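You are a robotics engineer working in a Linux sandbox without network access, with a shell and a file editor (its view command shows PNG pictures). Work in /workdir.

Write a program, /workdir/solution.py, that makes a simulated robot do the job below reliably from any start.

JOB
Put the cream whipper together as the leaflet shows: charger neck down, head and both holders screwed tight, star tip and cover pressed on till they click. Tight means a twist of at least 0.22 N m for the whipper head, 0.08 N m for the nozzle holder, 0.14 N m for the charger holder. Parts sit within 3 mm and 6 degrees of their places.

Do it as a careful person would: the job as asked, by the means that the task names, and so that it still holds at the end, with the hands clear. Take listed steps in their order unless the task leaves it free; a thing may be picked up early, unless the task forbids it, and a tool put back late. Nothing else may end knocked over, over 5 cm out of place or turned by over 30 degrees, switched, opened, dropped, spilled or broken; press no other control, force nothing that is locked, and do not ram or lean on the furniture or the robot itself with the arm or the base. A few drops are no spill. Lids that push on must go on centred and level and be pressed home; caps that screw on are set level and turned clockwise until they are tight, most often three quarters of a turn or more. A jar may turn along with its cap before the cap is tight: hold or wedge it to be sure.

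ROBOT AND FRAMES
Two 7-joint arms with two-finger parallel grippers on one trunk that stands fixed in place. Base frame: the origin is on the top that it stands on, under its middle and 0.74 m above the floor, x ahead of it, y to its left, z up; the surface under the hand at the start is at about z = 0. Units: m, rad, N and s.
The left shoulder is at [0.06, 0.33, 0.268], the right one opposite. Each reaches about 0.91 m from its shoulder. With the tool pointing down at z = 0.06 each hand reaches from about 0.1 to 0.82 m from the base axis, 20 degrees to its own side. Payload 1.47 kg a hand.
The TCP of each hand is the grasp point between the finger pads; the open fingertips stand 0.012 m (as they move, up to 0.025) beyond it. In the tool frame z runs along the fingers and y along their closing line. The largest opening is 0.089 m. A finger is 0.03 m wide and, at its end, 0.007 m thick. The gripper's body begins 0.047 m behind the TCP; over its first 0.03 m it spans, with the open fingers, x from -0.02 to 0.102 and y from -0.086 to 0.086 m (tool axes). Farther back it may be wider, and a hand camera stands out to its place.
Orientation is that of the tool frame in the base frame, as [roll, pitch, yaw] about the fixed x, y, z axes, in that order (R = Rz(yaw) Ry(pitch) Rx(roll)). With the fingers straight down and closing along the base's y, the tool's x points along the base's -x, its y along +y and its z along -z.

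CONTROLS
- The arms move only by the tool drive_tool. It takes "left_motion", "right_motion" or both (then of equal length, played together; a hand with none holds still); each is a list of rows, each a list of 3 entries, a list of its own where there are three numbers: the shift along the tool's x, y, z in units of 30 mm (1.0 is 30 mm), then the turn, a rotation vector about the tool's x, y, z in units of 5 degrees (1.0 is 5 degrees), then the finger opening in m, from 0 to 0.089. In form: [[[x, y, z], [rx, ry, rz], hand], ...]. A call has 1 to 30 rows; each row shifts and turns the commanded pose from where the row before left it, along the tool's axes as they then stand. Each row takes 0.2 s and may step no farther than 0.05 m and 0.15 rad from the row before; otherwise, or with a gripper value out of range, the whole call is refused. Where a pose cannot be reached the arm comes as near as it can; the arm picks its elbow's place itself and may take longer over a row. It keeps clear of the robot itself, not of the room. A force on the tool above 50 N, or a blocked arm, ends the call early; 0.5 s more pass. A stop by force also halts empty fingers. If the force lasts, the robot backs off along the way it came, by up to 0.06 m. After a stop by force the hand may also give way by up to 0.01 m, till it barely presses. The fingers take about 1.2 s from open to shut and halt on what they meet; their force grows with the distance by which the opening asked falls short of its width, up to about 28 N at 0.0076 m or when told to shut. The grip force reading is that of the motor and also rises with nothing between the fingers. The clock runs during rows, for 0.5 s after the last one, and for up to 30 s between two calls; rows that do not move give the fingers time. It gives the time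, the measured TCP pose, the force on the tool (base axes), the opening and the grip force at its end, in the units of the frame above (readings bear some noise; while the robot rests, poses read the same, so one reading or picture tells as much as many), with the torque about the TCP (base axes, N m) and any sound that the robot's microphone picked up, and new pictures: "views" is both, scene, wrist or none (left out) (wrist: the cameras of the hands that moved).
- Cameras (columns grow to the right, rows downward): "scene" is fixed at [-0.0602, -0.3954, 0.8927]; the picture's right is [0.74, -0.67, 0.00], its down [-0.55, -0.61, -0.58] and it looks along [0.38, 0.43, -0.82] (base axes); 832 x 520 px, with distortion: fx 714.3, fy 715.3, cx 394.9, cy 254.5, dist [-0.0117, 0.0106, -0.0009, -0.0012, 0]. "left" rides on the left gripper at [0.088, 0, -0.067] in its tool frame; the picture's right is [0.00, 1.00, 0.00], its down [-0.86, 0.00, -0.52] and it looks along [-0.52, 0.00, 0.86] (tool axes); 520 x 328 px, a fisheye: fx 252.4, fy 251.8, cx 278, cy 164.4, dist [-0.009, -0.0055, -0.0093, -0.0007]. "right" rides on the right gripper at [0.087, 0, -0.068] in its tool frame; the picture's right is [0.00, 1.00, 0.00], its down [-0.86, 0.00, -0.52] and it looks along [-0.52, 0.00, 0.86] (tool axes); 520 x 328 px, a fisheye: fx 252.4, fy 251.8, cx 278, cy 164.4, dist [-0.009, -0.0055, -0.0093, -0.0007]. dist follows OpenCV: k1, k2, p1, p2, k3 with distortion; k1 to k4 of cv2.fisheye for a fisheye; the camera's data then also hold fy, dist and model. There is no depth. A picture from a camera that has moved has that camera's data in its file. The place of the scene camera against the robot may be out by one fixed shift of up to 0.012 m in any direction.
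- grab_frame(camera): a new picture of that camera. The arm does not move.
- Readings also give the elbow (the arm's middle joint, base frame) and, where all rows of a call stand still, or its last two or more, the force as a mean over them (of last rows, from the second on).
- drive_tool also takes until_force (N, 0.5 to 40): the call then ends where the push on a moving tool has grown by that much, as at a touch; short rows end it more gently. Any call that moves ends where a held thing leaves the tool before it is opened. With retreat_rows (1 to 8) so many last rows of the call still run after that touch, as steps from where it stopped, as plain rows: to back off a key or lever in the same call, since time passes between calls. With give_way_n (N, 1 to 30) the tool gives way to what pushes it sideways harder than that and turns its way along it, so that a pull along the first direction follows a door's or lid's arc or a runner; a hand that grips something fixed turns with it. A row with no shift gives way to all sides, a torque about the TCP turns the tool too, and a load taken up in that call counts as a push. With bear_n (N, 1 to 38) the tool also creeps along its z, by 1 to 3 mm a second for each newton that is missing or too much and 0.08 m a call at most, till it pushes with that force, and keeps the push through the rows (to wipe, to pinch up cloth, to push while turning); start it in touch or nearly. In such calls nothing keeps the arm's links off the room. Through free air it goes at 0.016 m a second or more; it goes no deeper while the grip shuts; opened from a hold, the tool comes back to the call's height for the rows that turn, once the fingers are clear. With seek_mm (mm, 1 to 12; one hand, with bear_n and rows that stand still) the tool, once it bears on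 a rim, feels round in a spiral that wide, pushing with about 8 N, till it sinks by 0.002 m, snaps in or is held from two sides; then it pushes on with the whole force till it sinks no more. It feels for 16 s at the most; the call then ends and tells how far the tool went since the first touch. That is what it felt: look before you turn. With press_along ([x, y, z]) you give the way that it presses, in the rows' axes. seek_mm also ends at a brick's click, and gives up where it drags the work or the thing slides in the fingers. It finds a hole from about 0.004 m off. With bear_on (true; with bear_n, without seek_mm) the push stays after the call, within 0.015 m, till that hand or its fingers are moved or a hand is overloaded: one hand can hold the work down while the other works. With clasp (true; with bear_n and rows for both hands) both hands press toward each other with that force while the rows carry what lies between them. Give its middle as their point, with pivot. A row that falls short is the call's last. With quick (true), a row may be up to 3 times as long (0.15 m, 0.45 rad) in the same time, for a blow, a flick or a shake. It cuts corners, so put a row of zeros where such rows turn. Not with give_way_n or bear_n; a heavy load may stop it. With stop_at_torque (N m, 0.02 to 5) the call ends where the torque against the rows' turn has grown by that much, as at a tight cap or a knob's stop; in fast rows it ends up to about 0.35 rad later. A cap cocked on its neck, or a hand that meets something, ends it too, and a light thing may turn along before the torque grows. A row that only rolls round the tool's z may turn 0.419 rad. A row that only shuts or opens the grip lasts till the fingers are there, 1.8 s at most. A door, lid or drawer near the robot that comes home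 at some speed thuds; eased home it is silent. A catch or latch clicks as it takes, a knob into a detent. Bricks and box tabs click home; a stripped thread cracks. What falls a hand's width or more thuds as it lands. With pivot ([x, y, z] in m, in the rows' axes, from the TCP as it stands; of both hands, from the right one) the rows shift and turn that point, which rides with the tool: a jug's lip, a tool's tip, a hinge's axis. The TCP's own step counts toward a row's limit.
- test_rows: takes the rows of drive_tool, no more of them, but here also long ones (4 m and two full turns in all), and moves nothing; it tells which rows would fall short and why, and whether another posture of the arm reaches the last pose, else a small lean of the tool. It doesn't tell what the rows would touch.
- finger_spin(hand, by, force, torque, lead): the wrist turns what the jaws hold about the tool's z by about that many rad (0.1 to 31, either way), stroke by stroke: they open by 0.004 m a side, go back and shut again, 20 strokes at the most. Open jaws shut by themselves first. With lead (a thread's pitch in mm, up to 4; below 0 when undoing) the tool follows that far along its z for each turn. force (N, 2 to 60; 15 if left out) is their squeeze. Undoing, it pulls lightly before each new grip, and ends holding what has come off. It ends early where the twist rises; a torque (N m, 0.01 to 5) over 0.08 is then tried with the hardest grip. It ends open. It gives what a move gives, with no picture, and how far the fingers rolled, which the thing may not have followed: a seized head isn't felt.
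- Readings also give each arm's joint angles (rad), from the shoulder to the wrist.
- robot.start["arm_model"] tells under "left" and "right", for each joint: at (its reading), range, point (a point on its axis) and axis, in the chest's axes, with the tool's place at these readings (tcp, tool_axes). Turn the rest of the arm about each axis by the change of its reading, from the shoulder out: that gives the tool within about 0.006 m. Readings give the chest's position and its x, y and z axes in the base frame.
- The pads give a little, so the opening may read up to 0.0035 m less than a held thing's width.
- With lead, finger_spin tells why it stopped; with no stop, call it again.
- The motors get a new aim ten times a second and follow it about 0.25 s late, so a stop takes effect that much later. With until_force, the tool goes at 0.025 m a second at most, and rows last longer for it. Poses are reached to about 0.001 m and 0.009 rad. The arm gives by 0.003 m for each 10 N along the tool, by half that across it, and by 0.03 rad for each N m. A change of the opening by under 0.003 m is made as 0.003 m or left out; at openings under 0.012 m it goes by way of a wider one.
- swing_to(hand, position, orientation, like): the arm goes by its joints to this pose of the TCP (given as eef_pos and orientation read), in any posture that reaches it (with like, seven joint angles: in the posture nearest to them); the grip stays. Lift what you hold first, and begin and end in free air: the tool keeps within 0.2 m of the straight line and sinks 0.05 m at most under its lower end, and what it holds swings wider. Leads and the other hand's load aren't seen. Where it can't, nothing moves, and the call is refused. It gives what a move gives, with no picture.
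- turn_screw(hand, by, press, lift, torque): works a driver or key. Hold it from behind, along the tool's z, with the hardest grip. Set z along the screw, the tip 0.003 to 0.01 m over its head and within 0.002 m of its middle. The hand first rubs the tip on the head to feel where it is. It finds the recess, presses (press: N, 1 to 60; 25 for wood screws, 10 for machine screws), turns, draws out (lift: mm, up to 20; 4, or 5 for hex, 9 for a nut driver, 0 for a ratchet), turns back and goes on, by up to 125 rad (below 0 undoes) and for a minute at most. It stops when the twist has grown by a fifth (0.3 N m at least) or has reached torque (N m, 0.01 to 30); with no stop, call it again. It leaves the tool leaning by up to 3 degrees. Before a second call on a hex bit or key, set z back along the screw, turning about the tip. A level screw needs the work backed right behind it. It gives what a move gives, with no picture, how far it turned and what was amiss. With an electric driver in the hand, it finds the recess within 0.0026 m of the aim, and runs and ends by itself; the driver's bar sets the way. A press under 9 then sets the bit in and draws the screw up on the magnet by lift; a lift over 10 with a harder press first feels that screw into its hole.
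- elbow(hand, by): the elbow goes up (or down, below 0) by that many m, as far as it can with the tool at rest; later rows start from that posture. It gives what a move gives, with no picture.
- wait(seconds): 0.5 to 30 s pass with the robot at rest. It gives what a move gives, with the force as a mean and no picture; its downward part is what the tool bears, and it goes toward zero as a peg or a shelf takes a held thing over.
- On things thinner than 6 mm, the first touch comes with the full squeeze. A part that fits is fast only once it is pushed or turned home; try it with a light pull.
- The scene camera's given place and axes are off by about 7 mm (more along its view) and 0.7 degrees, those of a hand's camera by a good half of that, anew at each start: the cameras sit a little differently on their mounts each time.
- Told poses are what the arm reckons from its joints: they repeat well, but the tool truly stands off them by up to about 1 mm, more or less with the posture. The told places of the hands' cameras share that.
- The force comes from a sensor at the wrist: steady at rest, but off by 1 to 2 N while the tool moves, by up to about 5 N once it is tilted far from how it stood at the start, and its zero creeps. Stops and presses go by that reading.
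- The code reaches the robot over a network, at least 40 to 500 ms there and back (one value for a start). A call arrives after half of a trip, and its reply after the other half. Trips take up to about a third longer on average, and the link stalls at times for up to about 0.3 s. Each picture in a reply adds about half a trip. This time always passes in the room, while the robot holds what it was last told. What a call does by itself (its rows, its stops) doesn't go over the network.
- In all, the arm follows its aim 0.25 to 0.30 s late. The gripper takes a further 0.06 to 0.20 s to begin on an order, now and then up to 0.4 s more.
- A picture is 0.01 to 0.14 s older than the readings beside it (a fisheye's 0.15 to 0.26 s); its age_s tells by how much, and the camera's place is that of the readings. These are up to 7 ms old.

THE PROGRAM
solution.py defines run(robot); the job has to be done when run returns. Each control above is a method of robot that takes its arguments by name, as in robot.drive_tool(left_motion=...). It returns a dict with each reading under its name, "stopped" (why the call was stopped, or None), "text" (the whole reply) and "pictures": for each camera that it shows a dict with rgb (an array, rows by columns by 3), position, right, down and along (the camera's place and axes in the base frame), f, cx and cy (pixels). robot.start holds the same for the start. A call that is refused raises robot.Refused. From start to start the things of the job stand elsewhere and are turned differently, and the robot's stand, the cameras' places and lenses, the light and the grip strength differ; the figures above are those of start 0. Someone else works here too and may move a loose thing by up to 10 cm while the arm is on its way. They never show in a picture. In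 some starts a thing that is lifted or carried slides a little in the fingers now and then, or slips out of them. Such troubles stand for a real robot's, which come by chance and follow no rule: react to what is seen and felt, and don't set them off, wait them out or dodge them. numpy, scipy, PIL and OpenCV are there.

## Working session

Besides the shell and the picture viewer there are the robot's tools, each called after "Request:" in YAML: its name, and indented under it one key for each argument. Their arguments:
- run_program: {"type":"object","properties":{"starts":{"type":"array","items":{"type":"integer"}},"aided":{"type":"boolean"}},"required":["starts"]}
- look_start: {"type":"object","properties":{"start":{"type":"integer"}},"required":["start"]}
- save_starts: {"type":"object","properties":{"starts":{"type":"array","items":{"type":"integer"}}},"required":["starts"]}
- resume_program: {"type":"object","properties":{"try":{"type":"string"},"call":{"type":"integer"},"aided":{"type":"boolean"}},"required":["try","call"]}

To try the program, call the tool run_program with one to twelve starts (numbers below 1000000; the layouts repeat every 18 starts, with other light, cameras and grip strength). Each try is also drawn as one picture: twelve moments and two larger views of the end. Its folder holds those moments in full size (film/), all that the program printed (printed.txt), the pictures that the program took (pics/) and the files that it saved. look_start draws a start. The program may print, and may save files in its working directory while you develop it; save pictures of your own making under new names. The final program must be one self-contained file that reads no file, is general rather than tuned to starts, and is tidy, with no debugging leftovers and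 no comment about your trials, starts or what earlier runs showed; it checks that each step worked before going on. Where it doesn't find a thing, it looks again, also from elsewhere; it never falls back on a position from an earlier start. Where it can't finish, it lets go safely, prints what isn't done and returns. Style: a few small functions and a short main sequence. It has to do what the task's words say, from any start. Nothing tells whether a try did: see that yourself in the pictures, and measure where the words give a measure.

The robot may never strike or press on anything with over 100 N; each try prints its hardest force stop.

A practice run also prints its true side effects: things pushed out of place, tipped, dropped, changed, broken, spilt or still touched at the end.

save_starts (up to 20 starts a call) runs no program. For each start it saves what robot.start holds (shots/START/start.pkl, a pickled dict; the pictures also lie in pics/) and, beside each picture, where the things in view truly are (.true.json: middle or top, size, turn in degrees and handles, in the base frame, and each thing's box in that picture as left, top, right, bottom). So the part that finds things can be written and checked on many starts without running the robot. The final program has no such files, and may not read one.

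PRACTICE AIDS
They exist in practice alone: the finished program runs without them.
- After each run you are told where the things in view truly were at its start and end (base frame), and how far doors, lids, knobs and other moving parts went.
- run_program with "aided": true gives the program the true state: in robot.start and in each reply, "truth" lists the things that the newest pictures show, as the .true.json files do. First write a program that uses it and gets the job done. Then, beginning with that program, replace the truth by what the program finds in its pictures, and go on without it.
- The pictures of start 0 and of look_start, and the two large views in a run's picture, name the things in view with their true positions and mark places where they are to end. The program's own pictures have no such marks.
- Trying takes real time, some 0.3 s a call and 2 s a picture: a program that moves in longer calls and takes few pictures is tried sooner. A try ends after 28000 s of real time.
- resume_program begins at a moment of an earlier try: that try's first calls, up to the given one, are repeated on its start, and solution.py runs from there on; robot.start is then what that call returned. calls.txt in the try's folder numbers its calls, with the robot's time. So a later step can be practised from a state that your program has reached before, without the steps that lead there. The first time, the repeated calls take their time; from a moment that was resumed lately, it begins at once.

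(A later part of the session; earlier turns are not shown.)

```bash
cd /workdir && cat src/g_steps.py
```

```text
# ---------------------------------------------------------------- the steps

# In the whipper's frame, in mm: the part's axis, the height where it is let go and that of its seat.
# Then the twist that makes it tight, whether it clicks home, and the opening of the fingers that press it.
Step = collections.namedtuple("Step", "name x rest seat twist clicks opening", defaults=(0, False, 0))
STEPS = [Step("sleeve", 0, 88, 11.7, opening=53.5),
         Step("measuring tube", 0, 82.6, 82.6),
         Step("gasket", 0, 132, 120, opening=36),
         Step("head", 0, 113, 107, twist=0.22),
         Step("piston", NOZZLE_PORT, 140, 140),
         Step("nozzle holder", NOZZLE_PORT, 160, 154, twist=0.08),
         Step("charger", CHARGER_PORT, 140, 140),
         Step("charger holder", CHARGER_PORT, 153, 147, twist=0.14),
         Step("star tip", NOZZLE_PORT, 190.4, 184, clicks=True),
         Step("cover", NOZZLE_PORT, 197.5, 196, clicks=True)]


def proud(cell, step):
    """By how many mm the part stands above its seat."""
    return cell.seats[step.name][2, 3] / MM - step.seat


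def inspect(cell, step, views):
    """See whether the part sits on the whipper, and how high. If it is askew it counts as loose, if unseen as lost."""
    believed = cell.parts.get(step.name)
    cell.mount(step.name, None)
    whipper, slack = cell.whipper, FREE * [0.2, 0.2, 0.3, 0.15, 0.15, 0.3]
    starts = [PARTS[step.name].at(whipper.pose @ mm(step.x, 0, z)) for z in np.arange(step.seat, step.rest + 9, 4)]
    part = best_of([(fit(views, {part: slack}, cell.things, reaches=(5, 3, 2))[0], part)
                    for part in starts + [believed] * bool(believed)])[1]
    score = fit(views, {part: slack, whipper: LEVEL * 0.2}, cell.furniture, reaches=(3, 2), drift=0.3 * MM)[0]
    if step.name == "head" and score > SEEN:
        cell.face(part.pose)
    x, y, z = (inv(whipper.pose) @ part.pose)[:3, 3] / MM
    if score > SEEN and np.hypot(x - step.x, y) < 3 and z < step.rest + 5 and part.axis[2] > np.cos(rad(12)):
        cell.mount(step.name, mm(step.x, 0, z))
    else:
        note(cell, step.name, score, part)


def check(cell, step, views):
    inspect(cell, step, views)
    if step.name not in cell.seats:
        raise Trouble(f"the {step.name} does not sit right")


def find_in_hand(arm, views):
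    """The load where the pictures show it; it may have slid or turned between the fingers."""
    def fitted(part):
        return fit(views, {part: FREE * [0.3, 0.3, 0.3, 0.2, 0.2, 0.3]}, arm.cell.things, reaches=(6, 3, 2))[0], part

    best, closing = fitted(arm.carried[0]), arm.pose[:3, 1]
    grip = place(arm.pose, 0.015 * Z[None])[0]
    for _ in range(3):
        part, across = best[1], np.cross(closing, best[1].axis)
        slides = [*np.outer([5, 10], [*part.axis * MM, 0, 0, 0]), np.r_[6 * MM * across, 0, 0, 0], np.r_[0, 0, 0, 0.22 * closing]]
        other = best_of([fitted(part.at(twisted(part.pose, sign * slide, grip))) for slide in slides for sign in (1, -1)])
        if other[0] < best[0] + 0.025:
            break
        best = other
    return best[1]


def line_up(arm, step, height):
    """Bring the load upright over its place, with its lower end at that height, by what both cameras show."""
    cell = arm.cell
    for tries in range(6):
        views = [arm.look(), arm.other.look()]
        if not arm.holding:
            raise Trouble(f"the {step.name} slipped out of the fingers")
        if not tries:
            sight(cell, views, cell.whipper, arm.carried)
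        part = find_in_hand(arm, views)
        loose = {part: FREE * [0.2, 0.2, 0.2, 0.13, 0.13, 0.3], cell.whipper: LEVEL * [0.3, 0.3, 0, 0, 0, 0.15]}
        if min(fit(views, loose, cell.furniture, reaches=(3, 2), drift=0.4 * MM)) < SEEN:
            raise Trouble(f"the {step.name} is not made out over the whipper")
        arm.load = part.at(inv(arm.pose) @ part.pose)
        error = (cell.whipper.pose @ mm(step.x, 0, height))[:3, 3] - part.pose[:3, 3]
        if norm(error[:2]) < (0.5 + 0.1 * tries) * MM and abs(error[2]) < 3 * MM and part.axis[2] > np.cos(rad(1 + 0.2 * tries)):
            return
        goal = twisted(arm.pose, np.r_[error, np.cross(part.axis, Z)], part.pose[:3, 3])
        if clearance(place(goal, arm.hand.surface), arm.obstacles()) < MM:
            break
        arm.line(goal)
    raise Trouble(f"the {step.name} cannot be lined up")


def lower(arm, step):
    """Lower the load till it rests, and tell whether that is as deep as it should be."""
    for _ in range(3):
        way = arm.carried[0].pose[2, 3] - arm.cell.whipper.pose[2, 3] - (step.rest - 2) * MM
        if way > 3.5 * MM:
            arm.line(shifted(arm.pose, -way * Z), step=1.5 * MM, until_force=3)
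    return arm.carried[0].pose[2, 3] - arm.cell.whipper.pose[2, 3] < (step.rest + 4.5) * MM


def push(arm, most, enough):
    """Push straight down, giving way to side forces, till `enough` says so or the force is the most allowed; then ease off."""
    free = arm.reading("ft_force")
    for _ in range(60):
        force = arm.reading("ft_force") - free
        if force[2] > most or enough(force[2]):
            break
        arm.drive([((force * [0.1, 0.1, 0] - 1.5 * Z) * MM @ arm.pose[:3, :3], 0 * Z)])
    if ease := int(max(force[2], 0) / 2.8):
        arm.drive([(2 * MM * Z @ arm.pose[:3, :3], 0 * Z)] * ease)


def awkwardness(cell):
    """For each heading of the head, how hard it is for the arm near the star tip to come at the nozzle from its free side."""
    arm = min(cell.arms, key=lambda arm: norm(arm.points[0] - cell.parts.get("star tip", cell.whipper).centre))
    tools = cell.whipper.pose @ SPINS @ mm(NOZZLE_PORT, 0, 200, turn(-rad(70) * Y) @ DOWN)
    strain = np.min([arm.reach(tools @ roll, [*cell.room, *cell.things])[1] for roll in SPINS[::12]], 0)
    return ndimage.uniform_filter1d(np.minimum(strain, 5), 5, mode="wrap")


def put_on(cell, step):
    """Fetch the part, line it up over its place, lower it and let go."""
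    if step.name in cell.seats:
        return
    costs = awkwardness(cell) if step.name == "head" else 0
    arm = next((arm for arm in cell.arms if arm.load), None) or fetch(cell, step.name, cell.whipper.pose @ mm(step.x, 0, step.rest) @ SPINS)
    below = norm(cell.whipper.surface[:, :2] - [step.x * MM, 0], axis=1) < arm.load.solids[0][0].radius + 4 * MM
    hover = cell.whipper.surface[below, 2].max() / MM + 7
    tools = cell.whipper.pose @ mm(step.x, 0, step.rest) @ SPINS @ inv(arm.load.pose)
    room = room_for(tools, arm.reading("opening") / MM, 7, cell.things, 3 * MM)
    costs += np.where(room >= room.max() - MM, 0.3 * arm.reach(tools, [*cell.room, *cell.things])[1], np.inf)
    arm.other.park()
    arm.go(shifted(tools, (hover + 15 - step.rest) * MM * Z), costs, 3 * MM)
    watch(arm, (cell.whipper.pose @ mm(step.x, 0, hover))[:3, 3])
    for tries in range(3):
        line_up(arm, step, hover)
        if lower(arm, step):
            break
        arm.line(shifted(arm.pose, ((hover + 5) * MM - arm.carried[0].pose[2, 3]) * Z), step=0.008)
    else:
        raise Trouble(f"the {step.name} does not go down into its place")
    if step.name == "head":
        cell.face(arm.carried[0].pose)
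    if step.clicks:
        arm.grip(0)
        push(arm, 15, lambda force: cell.clicked)
    release(arm)
    check(cell, step, [arm.look(), arm.other.look()])


def come_over(arm, step, height, width, spare, wound_back=0):
    """Bring the hand, pointing down, over the part. Returns the tool pose with the fingertips at that height on the part."""
    cell = arm.cell
    holds = SPINS @ frame((height + fingertip(width * MM)) * Z, DOWN)
    tools = cell.piece(step.name).pose @ holds
    room = room_for(tools, width + spare / 3, spare * 2 / 3, [cell.whipper, arm.other.hand], 4 * MM)
    arm.rise()
    arm.grip((width + spare) * MM)
    above = shifted(tools, (cell.whipper.surface[:, 2].max() + 0.012 - cell.seats[step.name][2, 3] - height) * Z)
    costs = np.where(room >= room.max() - 0.5 * MM, wound_back * np.abs(arm.reach(above, arm.obstacles())[0][:, 6] + 2.6), np.inf)
    chosen = arm.go(above, costs, 4 * MM)
    sight(cell, [arm.look()], cell.whipper)
    return cell.piece(step.name).pose @ holds[chosen]


def press_home(cell, step):
    """Press the part down with the fingertips if it has not gone home by itself."""
    if proud(cell, step) < 2.5 and (cell.clicked or not step.clicks):
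        return
    cell.park()
    arm, top = cell.nearest_arm(cell.whipper.centre), PARTS[step.name].solids[0][0].height
    descend(arm, come_over(arm, step, top + 4 * MM, step.opening, 0), step.name)
    home = cell.whipper.pose[2, 3] + (step.seat + 1.5) * MM + top + fingertip(step.opening * MM)
    push(arm, 37, lambda force: cell.clicked if step.clicks else force > 14 and arm.pose[2, 3] < home)
    arm.rise()
    check(cell, step, look_round(cell, cell.piece(step.name)))
    if proud(cell, step) > 2.5 or step.clicks and not cell.clicked:
        raise Trouble(f"the {step.name} has not gone home")


@contextlib.contextmanager
def bottle_held(cell):
    """One hand holds the bottle from the side, between sleeve and shoulder. Gives the other arm."""
    holds = mm(0, 0, 74, turn(rad(np.arange(0, 360, 5))[:, None] * Z) @ turn(rad(88) * Y) @ DOWN) @ frame(-0.015 * Z)
    things, back = [*cell.room, *cell.things], frame(-0.06 * Z)
    tools = cell.whipper.pose @ holds
    room = np.min([clearance(place(tools @ frame(-way * Z), gripper(70).surface), things) for way in (0, 0.03, 0.06)], 0)
    costs = [np.where(room > 5 * MM, np.maximum(arm.reach(tools, things)[1], arm.reach(tools @ back, things)[1]), np.inf)
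             for arm in cell.arms]
    side = np.min(costs, 1).argmin()
    arm = cell.arms[side]
    cell.park()
    arm.grip(0.07)
    hold = holds[arm.go(tools @ back, costs[side], 4 * MM)]
    sight(cell, [arm.look()], cell.whipper)
    try:
        arm.line(cell.whipper.pose @ hold @ back)
        descend(arm, cell.whipper.pose @ hold, "bottle")
        arm.grip(0.044)
        if not arm.holding:
            raise Trouble("the fingers did not close on the bottle")
        yield arm.other
    finally:
        arm.grip(0.07)
        arm.line(cell.whipper.pose @ hold @ back)


def stroke(arm, tight, zero):
    """Turn the grip clockwise as far as the wrist goes, creeping once the twist rises. Returns whether the thread is tight."""
    def twist():
        return arm.reading("ft_torque")[2] - zero

    while (count := min(int((2.6 - arm.posture[6]) / rad(5)), 30)) > 0:
        if arm.drive([(0 * Z, rad(5) * Z)] * count, bear_n=3, stop_at_torque=0.1) or twist() > 0.09:
            twists = []
            while arm.posture[6] < 2.9 and (len(twists) < 5 or np.mean(twists[-3:]) > 0.075):
                arm.drive([(0 * Z, rad(1) * Z)] * 2)
                twists.append(twist())
                if len(twists) > 1 and np.mean(twists[-3:]) > tight * (1.7 if len(twists) < 16 else 1.35):
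                    return True
                if len(twists) > 24:
                    return False
    return False


def screw_tight(cell, step):
    """Screw the part down, stroke by stroke, while the other hand holds the bottle."""
    width, _, _, top = bands(step.name)[0]
    with bottle_held(cell) as arm:
        for _ in range(8):
            descend(arm, come_over(arm, step, top - 0.012, width / MM, 12, wound_back=1), step.name)
            zero, before, spread_open = arm.reading("ft_torque")[2], arm.pose, arm.opening
            try:
                arm.grip(0)
                tight = stroke(arm, step.twist, zero)
                part = arm.pose @ inv(before) @ cell.piece(step.name).pose
            finally:
                arm.grip(spread_open)
            cell.mount(step.name, mm(step.x, 0, max((part[2, 3] - cell.whipper.pose[2, 3]) / MM, step.seat)))
            if step.name == "head":
                cell.face(part)
            arm.rise()
            if tight:
                break
        else:
            raise Trouble(f"the {step.name} does not get tight")
    cell.park()
    check(cell, step, look_round(cell, cell.piece(step.name)))
    if proud(cell, step) > 2.5:
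        raise Trouble(f"the {step.name} is tight but has not gone down")


def take_stock(cell, step, tries):
    """After trouble: get the hands clear, and see where the whipper is and whether the part is on it."""
    for arm in cell.arms:
        if not arm.holding:
            arm.load = None
        arm.rise()
    cell.park()
    views = locate(cell, "bottle")
    if loaded := [arm for arm in cell.arms if arm.load]:
        if tries % 2 == 0:
            put_down(loaded[0])
    elif step.name not in cell.parts or cell.parts[step.name].pose[2, 3] > 0.08:
        inspect(cell, step, views)


def fit_part(cell, step):
    """Do one step of the leaflet, trying again if it goes wrong."""
    cell.clicked = False
    for tries in range(6):
        try:
            if tries:
                take_stock(cell, step, tries)
            put_on(cell, step)
            (screw_tight if step.twist else press_home)(cell, step)
            return cell.mount(step.name, mm(step.x, 0, step.seat))
        except Trouble as trouble:
            print(f"Trouble with the {step.name}: {trouble}.")
    raise Trouble(f"the {step.name} could not be fitted")


def get_bearings(cell):
    """Find the furniture and the parts, and have a close look at the bottle."""
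    for tries in range(3):
        with contextlib.suppress(Trouble):
            survey(cell, again=tries > 0)
            return locate(cell, "bottle")
    raise Trouble("the work place is not made out")


def clear_hands(cell):
    for arm in cell.arms:
        with contextlib.suppress(Trouble):
            if arm.load and arm.holding:
                put_down(arm)
    for arm in [*sorted(cell.arms, key=lambda arm: -arm.pose[2, 3])] * 2:
        with contextlib.suppress(Trouble):
            arm.park()


def run(robot):
    cell, left_to_do = Cell(robot), list(STEPS)
    try:
        get_bearings(cell)
        while left_to_do:
            fit_part(cell, left_to_do[0])
            left_to_do.pop(0)
        print("The whipper is put together.")
    except Trouble as trouble:
        print(f"Stopped, since {trouble}. Not fitted: {', '.join(step.name for step in left_to_do)}.")
    clear_hands(cell)
```

```bash
cd /workdir && cat src/c_vision.py src/cc_search.py
```

```text
# ---------------------------------------------------------------- pictures

def told_pose(picture):
    axes = np.array([picture[key] for key in ("right", "down", "along")]).T
    return frame(picture["position"], Rotation.from_matrix(axes).as_matrix())


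class Camera:
    """A hand camera: its place on the tool as told, and by how much that turns out to be off."""

    def __init__(self, picture, tool):
        self.told, self.error, self.tint = inv(tool) @ told_pose(picture), HERE, np.zeros(3)

    @property
    def mount(self):
        return self.told @ self.error


class View:
    """One picture of a hand camera."""

    def __init__(self, picture, camera, hand, other_hand):
        self.lens, self.camera, self.hand, self.other_hand = picture, camera, hand, other_hand
        self.told, self.offset = told_pose(picture), np.zeros(3)
        rgb = cv2.GaussianBlur(picture["rgb"].astype(np.float32), (0, 0), 0.7)
        tone = rgb @ np.float32([[0.5, 1.4, 0.6], [0.5, -1.4, 0.6], [0.3, 0, -1.2]])
        level = cv2.GaussianBlur(rgb.mean(2), (0, 0), 5)[..., None] + 20
        self.slopes = [cv2.Sobel(tone, -1, 1 - k, k, scale=1 / 8) / level for k in (0, 1)]
        self.hues = np.log(rgb + 6) @ np.float32([[1, 0, 1 / 3], [-1, -1, 1 / 3], [0, 1, 1 / 3]])

    @property
    def pose(self):
        return shifted(self.told @ self.camera.error, self.offset)

    @property
    def eye(self):
        return self.pose[:3, 3]

    def pixel(self, points):
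        """Where the points show; far outside the picture if they are out of the lens's circle."""
        pose, lens = self.pose, self.lens
        local = (points - pose[:3, 3]) @ pose[:3, :3]
        aside = np.hypot(local[..., 0], local[..., 1])
        angle = np.arctan2(aside, local[..., 2])
        scale = angle * np.polyval([*lens["dist"][::-1], 1], angle ** 2) / np.maximum(aside, 1e-9)
        pixels = local[..., :2] * scale[..., None] * [lens["f"], lens["fy"]] + [lens["cx"], lens["cy"]]
        return np.where(angle[..., None] < 1.03, pixels, -99)

    def clear(self):
        """The pixels that the camera's own hand does not cover."""
        mask = np.zeros(self.hues.shape[:2], np.uint8)
        for box, at in self.hand.solids[:8]:
            pixels = self.pixel(place(self.hand.pose @ at, box.surface))
            pixels = pixels[pixels[:, 0] > -99]
            if len(pixels) > 2:
                cv2.fillConvexPoly(mask, cv2.convexHull(pixels.round().astype(np.int32)), 1)
        mask[0] = mask[-16:] = mask[:, [0, -1]] = 1
        return cv2.distanceTransform(1 - mask, cv2.DIST_L2, 3)

    @staticmethod
    def sample(image, pixels):
        flat = pixels.reshape(-1, 2).astype(np.float32)
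        rows = np.resize(flat, (len(flat) // 1024 + 1, 1024, 2))
        values = cv2.remap(image, rows, None, cv2.INTER_LINEAR).reshape(-1, *image.shape[2:])
        return values[:len(flat)].reshape(pixels.shape[:-1] + image.shape[2:])

    def shows(self, points, margin=3):
        return self.sample(self.clear, self.pixel(points)) > margin

    def likeness(self, colour):
        """For each pixel, from 0 to 1, how well it goes with the colour."""
        mean, leeway = np.float32(colour)
        return np.exp(-0.5 * (((self.hues - np.float32(self.camera.tint) - mean) / leeway) ** 2).sum(2))

    def uncovered(self, things):
        """1 for the pixels that show none of the things, and 0 for the others."""
        mask = np.ones(self.hues.shape[:2], np.float32)
        for solid, at in [(solid, thing.pose @ at) for thing in things for solid, at in thing.solids]:
            pixels = self.pixel(place(at, solid.surface))
            pixels = pixels[pixels[:, 0] > -99]
            if len(pixels) > 2:
                cv2.fillConvexPoly(mask, cv2.convexHull(pixels.round().astype(np.int32)), 0)
        return mask

    def hidden(self, points, things):
        """Which of the points lie behind one of the things, or behind the other hand."""
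        towards, hidden = unit(self.eye - points), np.zeros(len(points), bool)
        for thing in (*things, self.other_hand):
            along = ((thing.centre - points) * towards).sum(1)
            near = (norm(points + along[:, None] * towards - thing.centre, axis=1) < thing.size) & ~hidden
            if near.any():
                steps = np.linspace(0, 1, 40) ** 1.6
                first = np.maximum(along[near] - thing.size, 0.7 * MM)
                last = np.clip(along[near] + thing.size, 0.7 * MM, norm(self.eye - points[near], axis=1) - 0.02)
                path = (first[:, None] + (last - first)[:, None] * steps)[..., None] * towards[near, None]
                hidden[near] = thing.gap(points[near, None] + path, 0).min(1) < -0.15 * MM
        return hidden


class Edges:
    """The edges that a view shows across a thing's expected contour, up to `reach` pixels from it."""

    def __init__(self, view, thing, others, reach, margin=3):
        self.view, self.thing = view, thing
        points, tangents = thing.contour(view.eye)
        keep = view.shows(points, margin)
        keep[keep] = ~view.hidden(points[keep], [thing, *others])
        self.points, tangents = points[keep], tangents[keep]
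        self.pixels = view.pixel(self.points)
        rate = (view.pixel(self.points[:, None] + 1e-5 * np.eye(3)) - self.pixels[:, None]) / 1e-5
        along = unit(np.einsum("nk,nkp->np", tangents, rate))
        self.across = along @ [[0, 1], [-1, 0]]
        self.rate = np.einsum("nkp,np->nk", rate, self.across)
        steps = np.arange(-reach - 1, reach + 1.1, 0.5)
        spots = (self.pixels[:, None, None] + steps[:, None, None] * self.across[:, None, None]
                 + np.array([[-1.2], [0], [1.2]]) * along[:, None, None])
        slope = np.stack([view.sample(image, spots).mean(2) for image in view.slopes], -1)
        strength = norm(np.einsum("nscp,np->nsc", slope, self.across), axis=-1)
        aslant = norm(np.einsum("nscp,np->nsc", slope, along), axis=-1)
        before, here, after = strength[:, :-2], strength[:, 1:-1], strength[:, 2:]
        peak = (here > before) & (here >= after)
        self.offsets = steps[1:-1] + peak * 0.25 * (after - before) / np.maximum(2 * here - before - after, 1e-9)
        clean = np.maximum(here - 1.5 * aslant[:, 1:-1], 0) ** 2
        self.weights = peak * clean / (clean + 0.035 ** 2)

    def nearest(self, expected, width):
        """For each point, where its edge lies and how far that can be trusted."""
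        share = self.weights * np.exp(-0.5 * ((self.offsets - expected[:, None]) / width) ** 2)
        total = share.sum(1)
        return (share * self.offsets).sum(1) / np.maximum(total, 1e-9), total / (total + 0.3)

    def match(self):
        return (self.weights * np.exp(-0.5 * (self.offsets / 0.8) ** 2)).max(1, initial=0)


FREE = np.array([0.01, 0.01, 0.01, 0.3, 0.3, 0.3])
LEVEL = np.array([0.01, 0.01, 0, 0, 0, 0.3])


def fit(views, loose, others=(), reaches=(6, 3, 2), mounts=0, drift=0):
    """Move the things in `loose` (thing: how far it may shift and turn) till their contours lie on the pictures' edges.

    With `mounts` the cameras may also move on their tools, and with `drift` each picture's place may shift by that much.
    Returns how well each thing matches, from 0 to 1.
    """
    things, cameras = list(loose), list(dict.fromkeys(view.camera for view in views))
    slack = np.concatenate([*loose.values(), np.tile(mounts * np.array([4 * MM] * 3 + [0.01] * 3), len(cameras)),
                            np.tile([drift] * 3 + [0] * 3, len(views))])
    moved = np.zeros(len(slack))
    for reach in reaches:
        found = [Edges(view, thing, [other for other in (*things, *others) if other is not thing], reach, reach + 1)
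                 for thing in things for view in views]
        blocks = []
        for edges in found:
            block = np.zeros((len(edges.points), len(slack) // 6, 6))
            pose, rate = edges.view.pose, edges.rate
            block[:, things.index(edges.thing)] = np.c_[rate, np.cross(edges.points - edges.thing.centre, rate)]
            block[:, len(things) + cameras.index(edges.view.camera)] = -np.c_[
                rate @ pose[:3, :3], np.cross(edges.points - pose[:3, 3], rate) @ pose[:3, :3]]
            block[:, len(things) + len(cameras) + views.index(edges.view), :3] = -rate
            blocks.append(block.reshape(-1, len(slack))[:, slack > 0] * slack[slack > 0])
        rates, step = np.vstack(blocks), np.zeros((slack > 0).sum())
        for width in np.geomspace(reach * 0.6, max(0.6, reach * 0.2), 8):
            seen, trust = map(np.concatenate, zip(*[e.nearest(b @ step, width) for e, b in zip(found, blocks)]))
            weighed = rates.T * trust / (3 * width ** 2)
            step = np.linalg.solve(weighed @ rates + np.eye(len(step)), weighed @ seen - moved[slack > 0])
        change = np.zeros(len(slack))
        change[slack > 0] = step
        moved += change
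        twists = iter((change * slack).reshape(-1, 6))
        for thing, twist in zip(things, twists):
            thing.pose = twisted(thing.pose, twist, thing.centre)
        for camera, twist in zip(cameras, twists):
            camera.error = camera.error @ frame(twist[:3], turn(twist[3:]))
        for view, twist in zip(views, twists):
            view.offset = view.offset + twist[:3]
    return [match(views, thing, [other for other in (*things, *others) if other is not thing]) for thing in things]


def match(views, thing, others=()):
    values = np.concatenate([Edges(view, thing, others, 2).match() for view in views])
    return values.sum() / (len(values) + 10)


# ---------------------------------------------------------------- finding things

SPINS = frame(axes=turn(rad(np.arange(0, 360, 15))[:, None] * Z))
CELL = 4 * MM
FLOOR = grid(np.arange(0.02, 0.62, CELL), np.arange(-0.52, 0.58, CELL), [0])[:, :, 0]
LAYERS = np.arange(2.5, 60, 5) * MM

# Mean and leeway of redness, blueness and lightness, against the wood of the boards.
RED, BLUE = ((0.9, 0.03, -1), (0.3, 0.12, 1)), ((-0.4, 0.6, -0.6), (0.18, 0.2, 1))
BRASS, PINK = ((0.1, -0.65, -0.6), (0.1, 0.22, 1)), ((0.38, 0.22, -0.4), (0.13, 0.14, 1))
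BLACK, WHITE = ((-0.06, 0.17, -1.1), (0.07, 0.1, 0.3)), ((-0.07, 0.17, 0), (0.05, 0.07, 0.4))
STEEL = ((-0.07, 0.17, -0.4), (0.05, 0.07, 1))
COLOURS = {"sleeve": RED, "gasket": BLUE, "charger": PINK, "star tip": RED, "charger holder": BLACK, "bottle": STEEL,
           "piston": BRASS, "head": BRASS, "measuring tube": WHITE, "cover": WHITE, "nozzle holder": STEEL, "whipper": RED}
# Polished walls mirror the wood, so the bottle is sought by its mouth and the head by its ports.
MARKS = {"bottle": Thing("mouth", [rod((0, 0, 108), (0, 0, 118), 21)]), "head": Thing("ports", HEAD.solids[1:3]),
         "whipper": Thing("sleeve", [rod((0, 0, 12), (0, 0, 57), 29.5)]),
         "cover": Thing("bulk", [rod((0, 0, 0), (0, 0, 29), 10.2)]), "nozzle holder": Thing("bulk", [rod((0, 0, 0), (0, 0, 32), 11.2)])}


def find_pale(paleness, inner, outer):
    """Where on the floor's map a pale rectangle stands out best against a larger one around it; both are (x, y) corners in mm."""
    cells, best = grid(*[np.arange(-60, 61) * CELL] * 2, [0])[:, :, 0], (-np.inf, HERE)
    for axes in turn(rad(np.arange(-21, 22, 1.5))[:, None] * Z):
        inside, around = [Box((*low, -1), (*high, 1)).gap(cells @ axes) < 0 for low, high in (inner, outer)]
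        around &= ~inside
        inside &= ndimage.binary_dilation(around, iterations=4)
        score = cv2.filter2D(paleness, -1, inside / inside.sum() - around / around.sum())
        best = max(best, (score.max(), frame(FLOOR.reshape(-1, 3)[score.argmax()], axes)), key=lambda pair: pair[0])
    return best[1]


def find_furniture(views):
    """The two boards and the leaflet. Their edges also set the cameras right, and the boards' wood gives their tint."""
    floor = FLOOR + 7 * MM * Z
    maps = np.array([np.where(view.shows(floor), view.sample(view.hues, view.pixel(floor)) @ [-1, 1, 0], np.nan) for view in views])
    cameras = {view.camera: [other.camera is view.camera for other in views] for view in views}
    for own in cameras.values():
        maps[own] -= np.nanpercentile(maps[own], 25)
    paleness = np.ma.median(np.ma.masked_invalid(maps), 0).filled(0)
    leaflet = LEAFLET.at(find_pale(np.minimum(paleness, 0.5) * (paleness > 0.36), ((0, -210), (16, 210)), ((-16, -226), (16, 226))))
    paleness, poses = np.minimum(paleness, 0.28) * (place(inv(leaflet.pose), FLOOR)[..., 0] < 0), []
    for _ in range(2):
        poses.append(find_pale(paleness, ((-135, -100), (135, 100)), ((-151, -116), (151, 116))))
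        paleness = paleness * (RIGHT_BOARD.at(poses[-1]).gap(FLOOR) > 0.01)
    right, left = sorted(poses, key=lambda pose: pose[1, 3])
    loose = {LEFT_BOARD.at(left): LEVEL, RIGHT_BOARD.at(right): LEVEL, leaflet: FREE}
    if min(fit(views, loose, reaches=(14, 8, 4, 3, 2), mounts=1)) < 0.3:
        raise Trouble("the boards and the leaflet were not made out")
    wood = np.vstack([place(board.pose, grid(np.arange(-120, 121, 8), np.arange(-88, 89, 8), [9]).reshape(-1, 3) * MM)
                      for board in list(loose)[:2]])
    for camera, own in cameras.items():
        camera.tint = np.median(np.vstack([view.sample(view.hues, view.pixel(wood[view.shows(wood)]))
                                           for view in itertools.compress(views, own)]), 0)
    return list(loose)


class Scene:
    """What a search can count on: the boards, the leaflet, and the other things whose places are known."""

    def __init__(self, furniture, others):
        self.boards, self.leaflet, self.others = furniture[:2], furniture[2], list(others)
        ahead, aside, _ = place(inv(self.leaflet.pose), FLOOR).transpose(2, 0, 1)
        self.bare = np.float32(((ahead < 0) | (np.abs(aside) > 0.215) & (ahead < 0.19)) & (TRUNK.gap(FLOOR) > 0.01))

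    def ground(self, points):
        """The height of the table, board or peg under the points."""
        over = [np.any([board.gap(points * [1, 1, 0] + up * Z, MM) < 0 for board in self.boards], 0) for up in (5 * MM, 15 * MM)]
        return 9 * MM * over[0] + 10 * MM * over[1]


def settled(part, scene):
    """The part as it would stand or lie at rest, with its middle where it is."""
    if part.pose[2, 3] > 0.08:
        return part
    level = np.sign(part.axis[2]) * Z if abs(part.axis[2]) > 0.7 else unit(part.axis * [1, 1, 0])
    part = part.at(twisted(part.pose, np.r_[0, 0, 0, np.cross(part.axis, level)], part.centre))
    slopes = grid(*[np.tan(rad(np.arange(-24, 24.1, 1.5)))] * 2, [0]).reshape(-1, 3)
    for _ in range(2):
        points, middle = place(part.pose, part.surface[::len(part.surface) // 500 + 1]), place(part.pose, part.middle[None] * Z)[0]
        lifts = (scene.ground(points) - points[:, 2] - slopes @ (points - middle).T).max(1)
        best = (lifts + 0.5 * MM * norm(slopes, axis=1)).argmin()
        part = part.at(twisted(part.pose, np.r_[lifts[best] * Z, np.cross(slopes[best], Z)], middle))
    return part


def lies(part):
    """The ways a part can rest on the table with its middle over the origin: standing, on its head, or lying."""
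    yaws = rad(np.arange(0, 360, 15))
    ways = [(0, yaw) for yaw in yaws[:1 if len(part.solids) == 1 else None]]
    if part.name not in ("bottle", "whipper"):
        ways += [(np.pi / 2, yaw) for yaw in yaws] + [(np.pi, 0)] * (part.name not in ("sleeve", "gasket"))
    things = [part.at(frame(axes=turn(yaw * Z) @ turn(tilt * Y))) for tilt, yaw in ways]
    return [thing.at(shifted(thing.pose, -np.r_[thing.centre[:2], place(thing.pose, thing.surface)[:, 2].min()])) for thing in things]


def votes(views, colour, heights, scene):
    """For each height over the floor's map, the share of the pictures that show the colour there, with bare wood behind."""
    cells = FLOOR[:, :, None] + heights[..., None] * Z
    total, count = np.zeros((2, *heights.shape), np.float32)
    for view in views:
        near = view.shows(cells.mean(2), 0) & (norm(FLOOR - view.eye, axis=2) < 0.55)
        pixels, rays = view.pixel(cells[near]), cells[near] - view.eye
        behind = view.eye - rays * view.eye[2] / np.minimum(rays[..., 2:], -MM)
        counts = (view.sample((view.clear > 2) * view.uncovered([scene.leaflet, *scene.others]), pixels)
                  * view.sample(scene.bare, (behind - FLOOR[0, 0])[..., 1::-1] / CELL))
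        total[near] += counts * view.sample(view.likeness(colour), pixels)
        count[near] += counts
    return total / (count + 2)


def guesses(views, part, scene):
    """For each of the places that show most of the part's colour, the likeliest poses there."""
    mark, layers = MARKS.get(part.name, part), LAYERS + 0.08 * (part.name == "bottle")
    share = votes(views, COLOURS[part.name], np.minimum(scene.ground(FLOOR), 9 * MM)[..., None] + layers, scene) ** 1.5
    cells, scores, ways = grid(*[np.arange(-16, 17) * CELL] * 2, layers), [], lies(part)
    for way in ways:
        gaps = mark.at(way.pose).gap(cells)
        inside, around = gaps < 1.5 * MM, (5 * MM < gaps) & (gaps < 12 * MM)
        kernel = np.float32(inside / inside.sum() - around / around.sum())
        scores.append(sum(cv2.filter2D(share[..., k], -1, kernel[..., k]) for k in range(len(layers)) if kernel[..., k].any()))
    scores = np.array(scores) * scene.bare
    least, rising = 0.3 * scores.max(), np.array([way.axis[2] for way in ways])
    lying, standing = np.abs(rising) < 0.5, rising > 0.5
    while scores.max() > least:
        near = norm(FLOOR - FLOOR.reshape(-1, 3)[scores.max(0).argmax()], axis=2) < 0.6 * mark.size
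        best, spots = scores[:, near].max(1), FLOOR[near][scores[:, near].argmax(1)]
        ranks = np.argsort(-best)
        yield [part.at(shifted(ways[k].pose, spots[k])) for k in dict.fromkeys([*ranks[:2], *ranks[lying[ranks]][:4], *ranks[standing[ranks]][:1]])]
        scores[:, ndimage.binary_dilation(near, iterations=4)] = 0


def nearest_views(views, thing, count=6):
    views = [view for view in views if view.shows(thing.centre, 8)]
    return sorted(views, key=lambda view: norm(view.eye - thing.centre))[:count]


def mouth_darkness(views, part):
    """How much darker the part's lower end shows than its upper one; an end that is not seen counts as a shaded wall."""
    points, shades = place(part.pose, part.surface), []
    wall = np.percentile([view.sample(view.hues, view.pixel(points))[:, 2] for view in views], 85) - 0.35
    for end, out in zip(place(part.pose, np.outer([0, part.solids[0][0].height], Z)), (-part.axis, part.axis)):
        seen = [view.sample(view.hues, view.pixel(end))[2] for view in views if unit(view.eye - end) @ out > 0.3 and view.shows(end)]
        shades.append(np.median(seen) if seen else wall)
    return shades[1] - shades[0]


def refined(views, part, scene):
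    """How well the part matches the pictures once it is fitted to their edges, at rest if that goes with them, and the part so."""
    part = settled(part, scene)
    views, things = nearest_views(views, part), scene.boards + scene.others
    if not views:
        return 0, part
    free = fit(views, {part: FREE * [1, 1, 0.3, 0.4, 0.4, 1]}, things, reaches=(5, 3))[0] - 0.06, part
    part = settled(part, scene)
    resting = fit(views, {part: FREE * [0.3, 0.3, 0.05, 0.1, 0.1, 0.5]}, things, reaches=(2,))[0], part
    score, part = best_of([free, resting])
    if part.name in ("cover", "charger holder"):
        score += 0.15 * np.clip(mouth_darkness(views, part), -0.4, 0.4)
    return score + 0.05 * (part.name == "piston") * part.axis[2], part


def best_of(results):
    return max(results, key=lambda result: result[0], default=(0, None))


def turned_round(part):
    """Poses that are easily taken for the part's: end for end, or with the head's ports elsewhere."""
    if part.name == "whipper":
        return [part.at(part.pose @ spin) for spin in SPINS[1:]]
    middle, half = part.middle[2] * Z, turn(np.pi * (Y if len(part.solids) == 1 else Z))
    shifts = {"bottle": [], "sleeve": [], "gasket": [], "nozzle holder": [-8], "charger": [0, -8]}.get(part.name, [0])
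    return [part.at(part.pose @ frame(middle + along * MM * Z, half) @ frame(-middle)) for along in shifts]


def best_fit(views, poses, scene):
    """The best match, and the part in that pose, starting from the poses, from beside them and from the best one turned round."""
    best = best_of([refined(views, part, scene) for part in poses])
    for part in (poses[0], best[1]):
        if best[0] < 0.55:
            best = best_of([best, *[refined(views, part.at(shifted(part.pose, 6 * MM * side)), scene) for side in (X, Y, -X, -Y)]])
    return best_of([best, *[refined(views, part, scene) for part in turned_round(best[1])]])


def search(views, part, scene):
    """The best match of the part anywhere in the pictures, and the part in that pose."""
    best = 0, None
    for poses in itertools.islice(guesses(views, part, scene), 4):
        if best[0] < 0.48:
            best = best_of([best, best_fit(views, poses, scene)])
    return best
```

```bash
cd /workdir && cat plan_test.py fake.py rec.py dev.py lg.sh sub.py
```

```text
# planning test: kinematic fake, vision stubbed
import sys,io,pickle,time,traceback,types
from fake import *
import whip as W
from multiprocessing import Pool
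GT=pickle.load(open('gt.pkl','rb'))
class F2(Fake):
    def __init__(s,start):
        super().__init__(start);s.block={'left':0,'right':0};s.notes=[]
    def drive_tool(s,left_motion=None,right_motion=None,**k):
        h='left' if left_motion else 'right';a=s.arm(h);T=a.pose;q=a.posture[None];rows=left_motion or right_motion
        assert 1<=len(rows)<=30
        for sh,r,o in rows:
            assert norm(sh)*0.03<0.0501 and 0<=o<=0.089,(sh,r,o)
            T=T@frame(np.array(sh)*0.03,turn(np.array(r)*rad(5)));q,ok=a.solve(T[None],q,0)
            if not ok[0]:
                d=norm(a.chain(q)[0][0][:3,3]-T[:3,3])
                if d>1e-3 or Rotation.from_matrix(a.chain(q)[0][0][:3,:3].T@T[:3,:3]).magnitude()>0.13: s.notes.append(f'short {h} {d*1e3:.0f}mm {np.round(q[0],1)} {sys._getframe(4).f_code.co_name}');break
        s.put(h,q[0],T);s.state[h+'_opening']=max(o,s.block[h])
        if o>s.block[h]+1e-3: s.block[h]=0
        if 'until_force' not in k and 'bear_n' not in k and np.any([r[0] for r in rows]):
            P=place(T,a.outline())
            for t in a.obstacles():
                if (g:=clearance(P,[t]))<-0.001: s.notes.append(f'HIT {h} {t.name} {g*1e3:.0f} in {sys._getframe(4).f_code.co_name}')
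        return s.out(0.7+0.2*len(rows))
def one(st):
    rb=F2(st);G=GT[st];out=io.StringIO();sys.stdout=out;t0=time.time();W.RNG=np.random.default_rng(0)
    parts={m.name:m.at(G['parts'][m.name]) for m in TN.values()}
    for n in('sleeve','gasket'):
        if parts[n].axis[2]<-0.5: parts[n]=parts[n].at(parts[n].pose@mm(0,0,parts[n].solids[0][0].height*1e3,turn(np.pi*X)))
    W.find_furniture=lambda v:[f.at(p) for f,p in zip((LEFT_BOARD,RIGHT_BOARD,LEAFLET),G['F'])]
    W.search=lambda v,p,sc:(0.6,parts[p.name]);W.best_fit=lambda v,ps,sc:(0.6,ps[0]);W.refined=lambda v,p,sc:(0.6,p)
    W.fit=lambda v,loose,*a,**k:[0.6]*len(loose);W.nearest_views=lambda *a:[];W.Arm.look=lambda a:rb.out(1.2)
    def inspect(cell,step,views):
        z=cell.seats[step.name][2,3]*1e3 if step.name in cell.seats else None
        cell.mount(step.name,mm(step.x,0,step.seat if z is not None or (step.name=='sleeve' and st%2) else step.rest))
    W.inspect=inspect
    def push(arm,most,enough):
        if most>20: arm.cell.clicked=True
    W.push=push
    cnt=[0]
    def stroke(arm,tight,zero):
        a=2.6-arm.posture[6];n=int(a/0.3)+1;arm.drive([(0*Z,a/n*Z)]*n,bear_n=3);cnt[0]+=a;print(f' st{np.degrees(a):.0f}',end='')
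        if cnt[0]>6*np.pi:
            arm.drive([(0*Z,(6*np.pi-cnt[0])/n*Z)]*n,bear_n=3);cnt[0]=0;rb.t+=45;return True
    W.stroke=stroke
    og=O['grip']
    def grip(arm,o):
        fn=sys._getframe(1)
        if fn.f_code.co_name=='pick' and o<fn.f_locals['width']*MM: rb.block[arm.side]=fn.f_locals['width']*MM
        if fn.f_code.co_name=='bottle_held' and o<0.05: rb.block[arm.side]=0.051;print(f' [hold {arm.side} {fn.f_locals["costs"][fn.f_locals["side"]].min():.1f}]',end='')
        if fn.f_code.co_name=='screw_tight' and o==0: rb.block[arm.side]=fn.f_locals['width']
        og(arm,o)
    W.Arm.grip=grip
    def plan(cell,part,holds,goals):
        t=time.time();r=O['plan_grasp'](cell,part,holds,goals)
        if r: h=inv(part.pose)@r[1]@frame(fingertip(r[2]*MM)*Z);print(f' ({r[0].side[0]} lean{np.degrees(np.arccos(-h[2,2].clip(-1,1))):.0f} z{h[2,3]*1e3:.0f} w{r[2]:.0f}+{r[3]-r[2]:.0f} {time.time()-t:.0f}s)',end='')
        else: print(f' (none {time.time()-t:.0f}s)',end='')
        return r
    W.plan_grasp=plan
    def fit_part(cell,step):
        print(f'\n   {step.name}:',end='');t=time.time();O['fit_part'](cell,step);print(f' {rb.t:.0f}s cpu{time.time()-t:.0f}',*dict.fromkeys(rb.notes),end='');rb.notes.clear()
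    W.fit_part=fit_part
    def route(a,goal,e):
        t=time.time();r=O['route'](a,goal,e)
        if time.time()-t>3 or not len(r): rb.notes.append(f'route{e} {a.side} {time.time()-t:.0f}s n{len(r)} {sys._getframe(2).f_code.co_name}'+(f' {np.round(a.posture,1)}>{np.round(goal,1)}' if VERB else ''))
        return r
    W.Arm.route=route
    def tinit(e,*a):
        print(' <'+'>'.join(f'{f.name}:{f.lineno}' for f in traceback.extract_stack()[:-1] if 'whip' in f.filename)[-110:]+'>',end='');Exception.__init__(e,*a)
        if VERB: c=rb.cell;c.robot=None;pickle.dump(c,open(f'/tmp/cell{st}.pkl','wb'));c.robot=rb;raise SystemError
    W.Trouble.__init__=tinit
    def init(c,robot): rb.cell=c;O['init'](c,robot)
    W.Cell.__init__=init
    try: W.run(rb)
    except SystemError: print(*rb.notes)
    except Exception: traceback.print_exc(file=out)
    sys.stdout=sys.__stdout__
    return f'== {st} cpu {time.time()-t0:.0f} calls {rb.n} t {rb.t:.0f}'+out.getvalue()
VERB=len(sys.argv)<4 and len(sys.argv)>1
O=dict(route=W.Arm.route,grip=W.Arm.grip,plan_grasp=W.plan_grasp,fit_part=W.fit_part,init=W.Cell.__init__)
if __name__=='__main__':
    with Pool(2) as p:
        for r in p.imap(one,[int(a) for a in sys.argv[1:]] or range(18)): print(r,flush=True)
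# kinematic stand-in for the robot (no physics, no pictures)
from dev import *
import pickle
class Fake:
    class Refused(Exception): pass
    def __init__(s,start):
        s.start=pickle.load(open(f'/workdir/shots/{start}/start.pkl','rb'));s.state={k:v for k,v in s.start.items()};s.state['stopped']=None;s.n=0;s.t=0;s.cell=None
    def arm(s,h): return s.cell.arms[h=='right']
    def put(s,h,q,T=None):
        T=s.arm(h).chain(np.array(q)[None])[0][0] if T is None else T
        s.state[h+'_joint angles']=list(q);s.state[h+'_eef_pos']=list(T[:3,3]);s.state[h+'_orientation']=list(Rotation.from_matrix(T[:3,:3]).as_euler('xyz'))
    def out(s,dt): s.n+=1;s.t+=dt;s.state['time']=s.t;s.state['text']='';return dict(s.state)
    def swing_to(s,hand,position,orientation,like): s.put(hand,like);return s.out(2)
    def drive_tool(s,left_motion=None,right_motion=None,**k):
        h='left' if left_motion else 'right';a=s.arm(h);T=a.pose;q=a.posture[None]
        for sh,r,o in left_motion or right_motion:
            T=T@frame(np.array(sh)*0.03,turn(np.array(r)*rad(5)));q,ok=a.solve(T[None],q,0)
            if not ok[0]: print('   !! row falls short',h,np.round(q,2))
        s.put(h,q[0],T);s.state[h+'_opening']=o;return s.out(0.7+0.2*len(left_motion or right_motion))
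    def wait(s,seconds): return s.out(seconds)
    def grab_frame(s,camera):
        a=s.arm(camera);C=a.pose@a.camera.told;p=dict(s.start['pictures'][camera]);p.update(position=C[:3,3],right=C[:3,0],down=C[:3,1],along=C[:3,2])
        return dict(s.out(0.5),pictures={camera:p})
# development wrapper: logs every call, keeps pictures, makes checkpoints
import pickle,sys,time,numpy as np
class Rec:
    def __init__(s,robot,n=0):
        s.r=robot;s.start=robot.start;s.Refused=robot.Refused;s.n=n;s.verbose=True;s.log=[]
    def __getattr__(s,name):
        f=getattr(s.r,name)
        def call(**k):
            s.n+=1
            try: r=f(**k)
            except s.Refused as e: print(f'  #{s.n} {name} REFUSED {e}');raise
            s.log.append((name,k,r))
            if name not in('swing_to','wait','grab_frame') or r.get('stopped'):
                h=k.get('hand') or ('left' if 'left_motion' in k else 'right')
                opt={a:(np.round(b,2).tolist() if np.ndim(b) else b) for a,b in k.items() if 'motion' not in a and a not in('hand','like','position','orientation')}
                known=('time','left_','right_','chest','joint','left joints allow','right joints allow')
                extra=' / '.join(l for l in r['text'].split('\n') if l.strip() and not l.startswith(known))
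                if (extra and s.verbose is not None) or s.verbose: print(f"  #{s.n} {r['time']:.0f}s {name[:6]} {h[0]} {opt or ''} p{np.round(np.array(r[h+'_eef_pos'])*1e3,1)} F{np.round(r[h+'_ft_force'],1)} Mz{r[h+'_ft_torque'][2]:.3f} o{r[h+'_opening']*1e3:.1f} g{r[h+'_gripper_force']:.0f} j7 {r[h+'_joint angles'][6]:.2f} {extra[:400]}")
            return r
        return call
def checkpoint(c,name,**more):
    rb=c.robot;c.robot=None;pickle.dump((c,rb.n,more),open(f'ck_{name}.pkl','wb'));c.robot=rb;print('CHECKPOINT',name,rb.n,flush=True)
def restore(robot,fn):
    c,n,more=pickle.load(open(fn,'rb'));c.robot=Rec(robot,n);return c,more
from whip import *
from data import *
import geo,time
np.set_printoptions(precision=2,suppress=True,linewidth=200)
def views_of(P,cams=None):
    cams=cams or {q['h']:Camera(q['pic'],q['T']) for q in P}
    return [View(q['pic'],cams[q['h']],gripper(round(1000*q['r'][q['h']+'_opening']) if 'r' in q else 89).at(q['T']),gripper(89).at(frame(-5*Z))) for q in P],cams
def overlay(view,things,c=None,half=None,n=400,others=(),gamma=0.7):
    rgb=(255*(view.lens['rgb']/255.)**gamma).astype(np.uint8)
    if c is None: k=2;o=np.zeros(2);im=cv2.resize(rgb,None,fx=2,fy=2,interpolation=cv2.INTER_CUBIC);f=lambda p:(p+0.5)*2-0.5
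    else:
        pc=view.pixel(np.array(c,float));k=n/2/(half*252/norm(view.eye-c))
        M=np.array([[k,0,n/2-k*pc[0]],[0,k,n/2-k*pc[1]]]);im=cv2.warpAffine(rgb,M,(n,n),flags=cv2.INTER_CUBIC);f=lambda p:p*k+M[:,2]
    for t in things:
        e=Edges(view,t,[o for o in (*things,*others) if o is not t],2)
        for p,m in zip(f(e.pixels),e.match()):
            cv2.circle(im,tuple(np.round(p*16).astype(int)),14,(0,255,0) if m>0.4 else (255,0,255),-1,cv2.LINE_AA,4)
    return im
def furniture_truth(s):
    t=truth(s);out=[]
    for th in(LEFT_BOARD,RIGHT_BOARD): out.append(th.at(frame(t[th.name]['centre'][:2]+[0],turn(Z*rad(t[th.name]['yaw']+90)))))
    l=t['leaflet'];out.append(LEAFLET.at(frame(l['centre'][:2]+[0],turn(Z*rad(l['yaw']+90)))@mm(-96.5)))
    return out
TN={'whipper bottle':BOTTLE,'grip sleeve':SLEEVE,'measuring tube':TUBE,'gasket':GASKET,'whipper head':HEAD,'valve piston':PISTON,'nozzle holder':NOZZLE_HOLDER,'cream charger':CHARGER,'charger holder':CHARGER_HOLDER,'star tip':TIP,'tip cover':COVER}
#!/bin/bash
cat /workdir/runs/$1*/log.txt | sed 's/stopped in row \([0-9]*\) ([a-z ]*): \(.\{0,28\}\)[^/]*/STOP \1 \2/' | cut -c1-${2:-200}
def sub(fn,*pairs):
    fn='/workdir/'+fn;s=open(fn).read()
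    for a,b in pairs:
        assert s.count(a)==1,(fn,a,s.count(a))
        s=s.replace(a,b)
    open(fn,'w').write(s)
```

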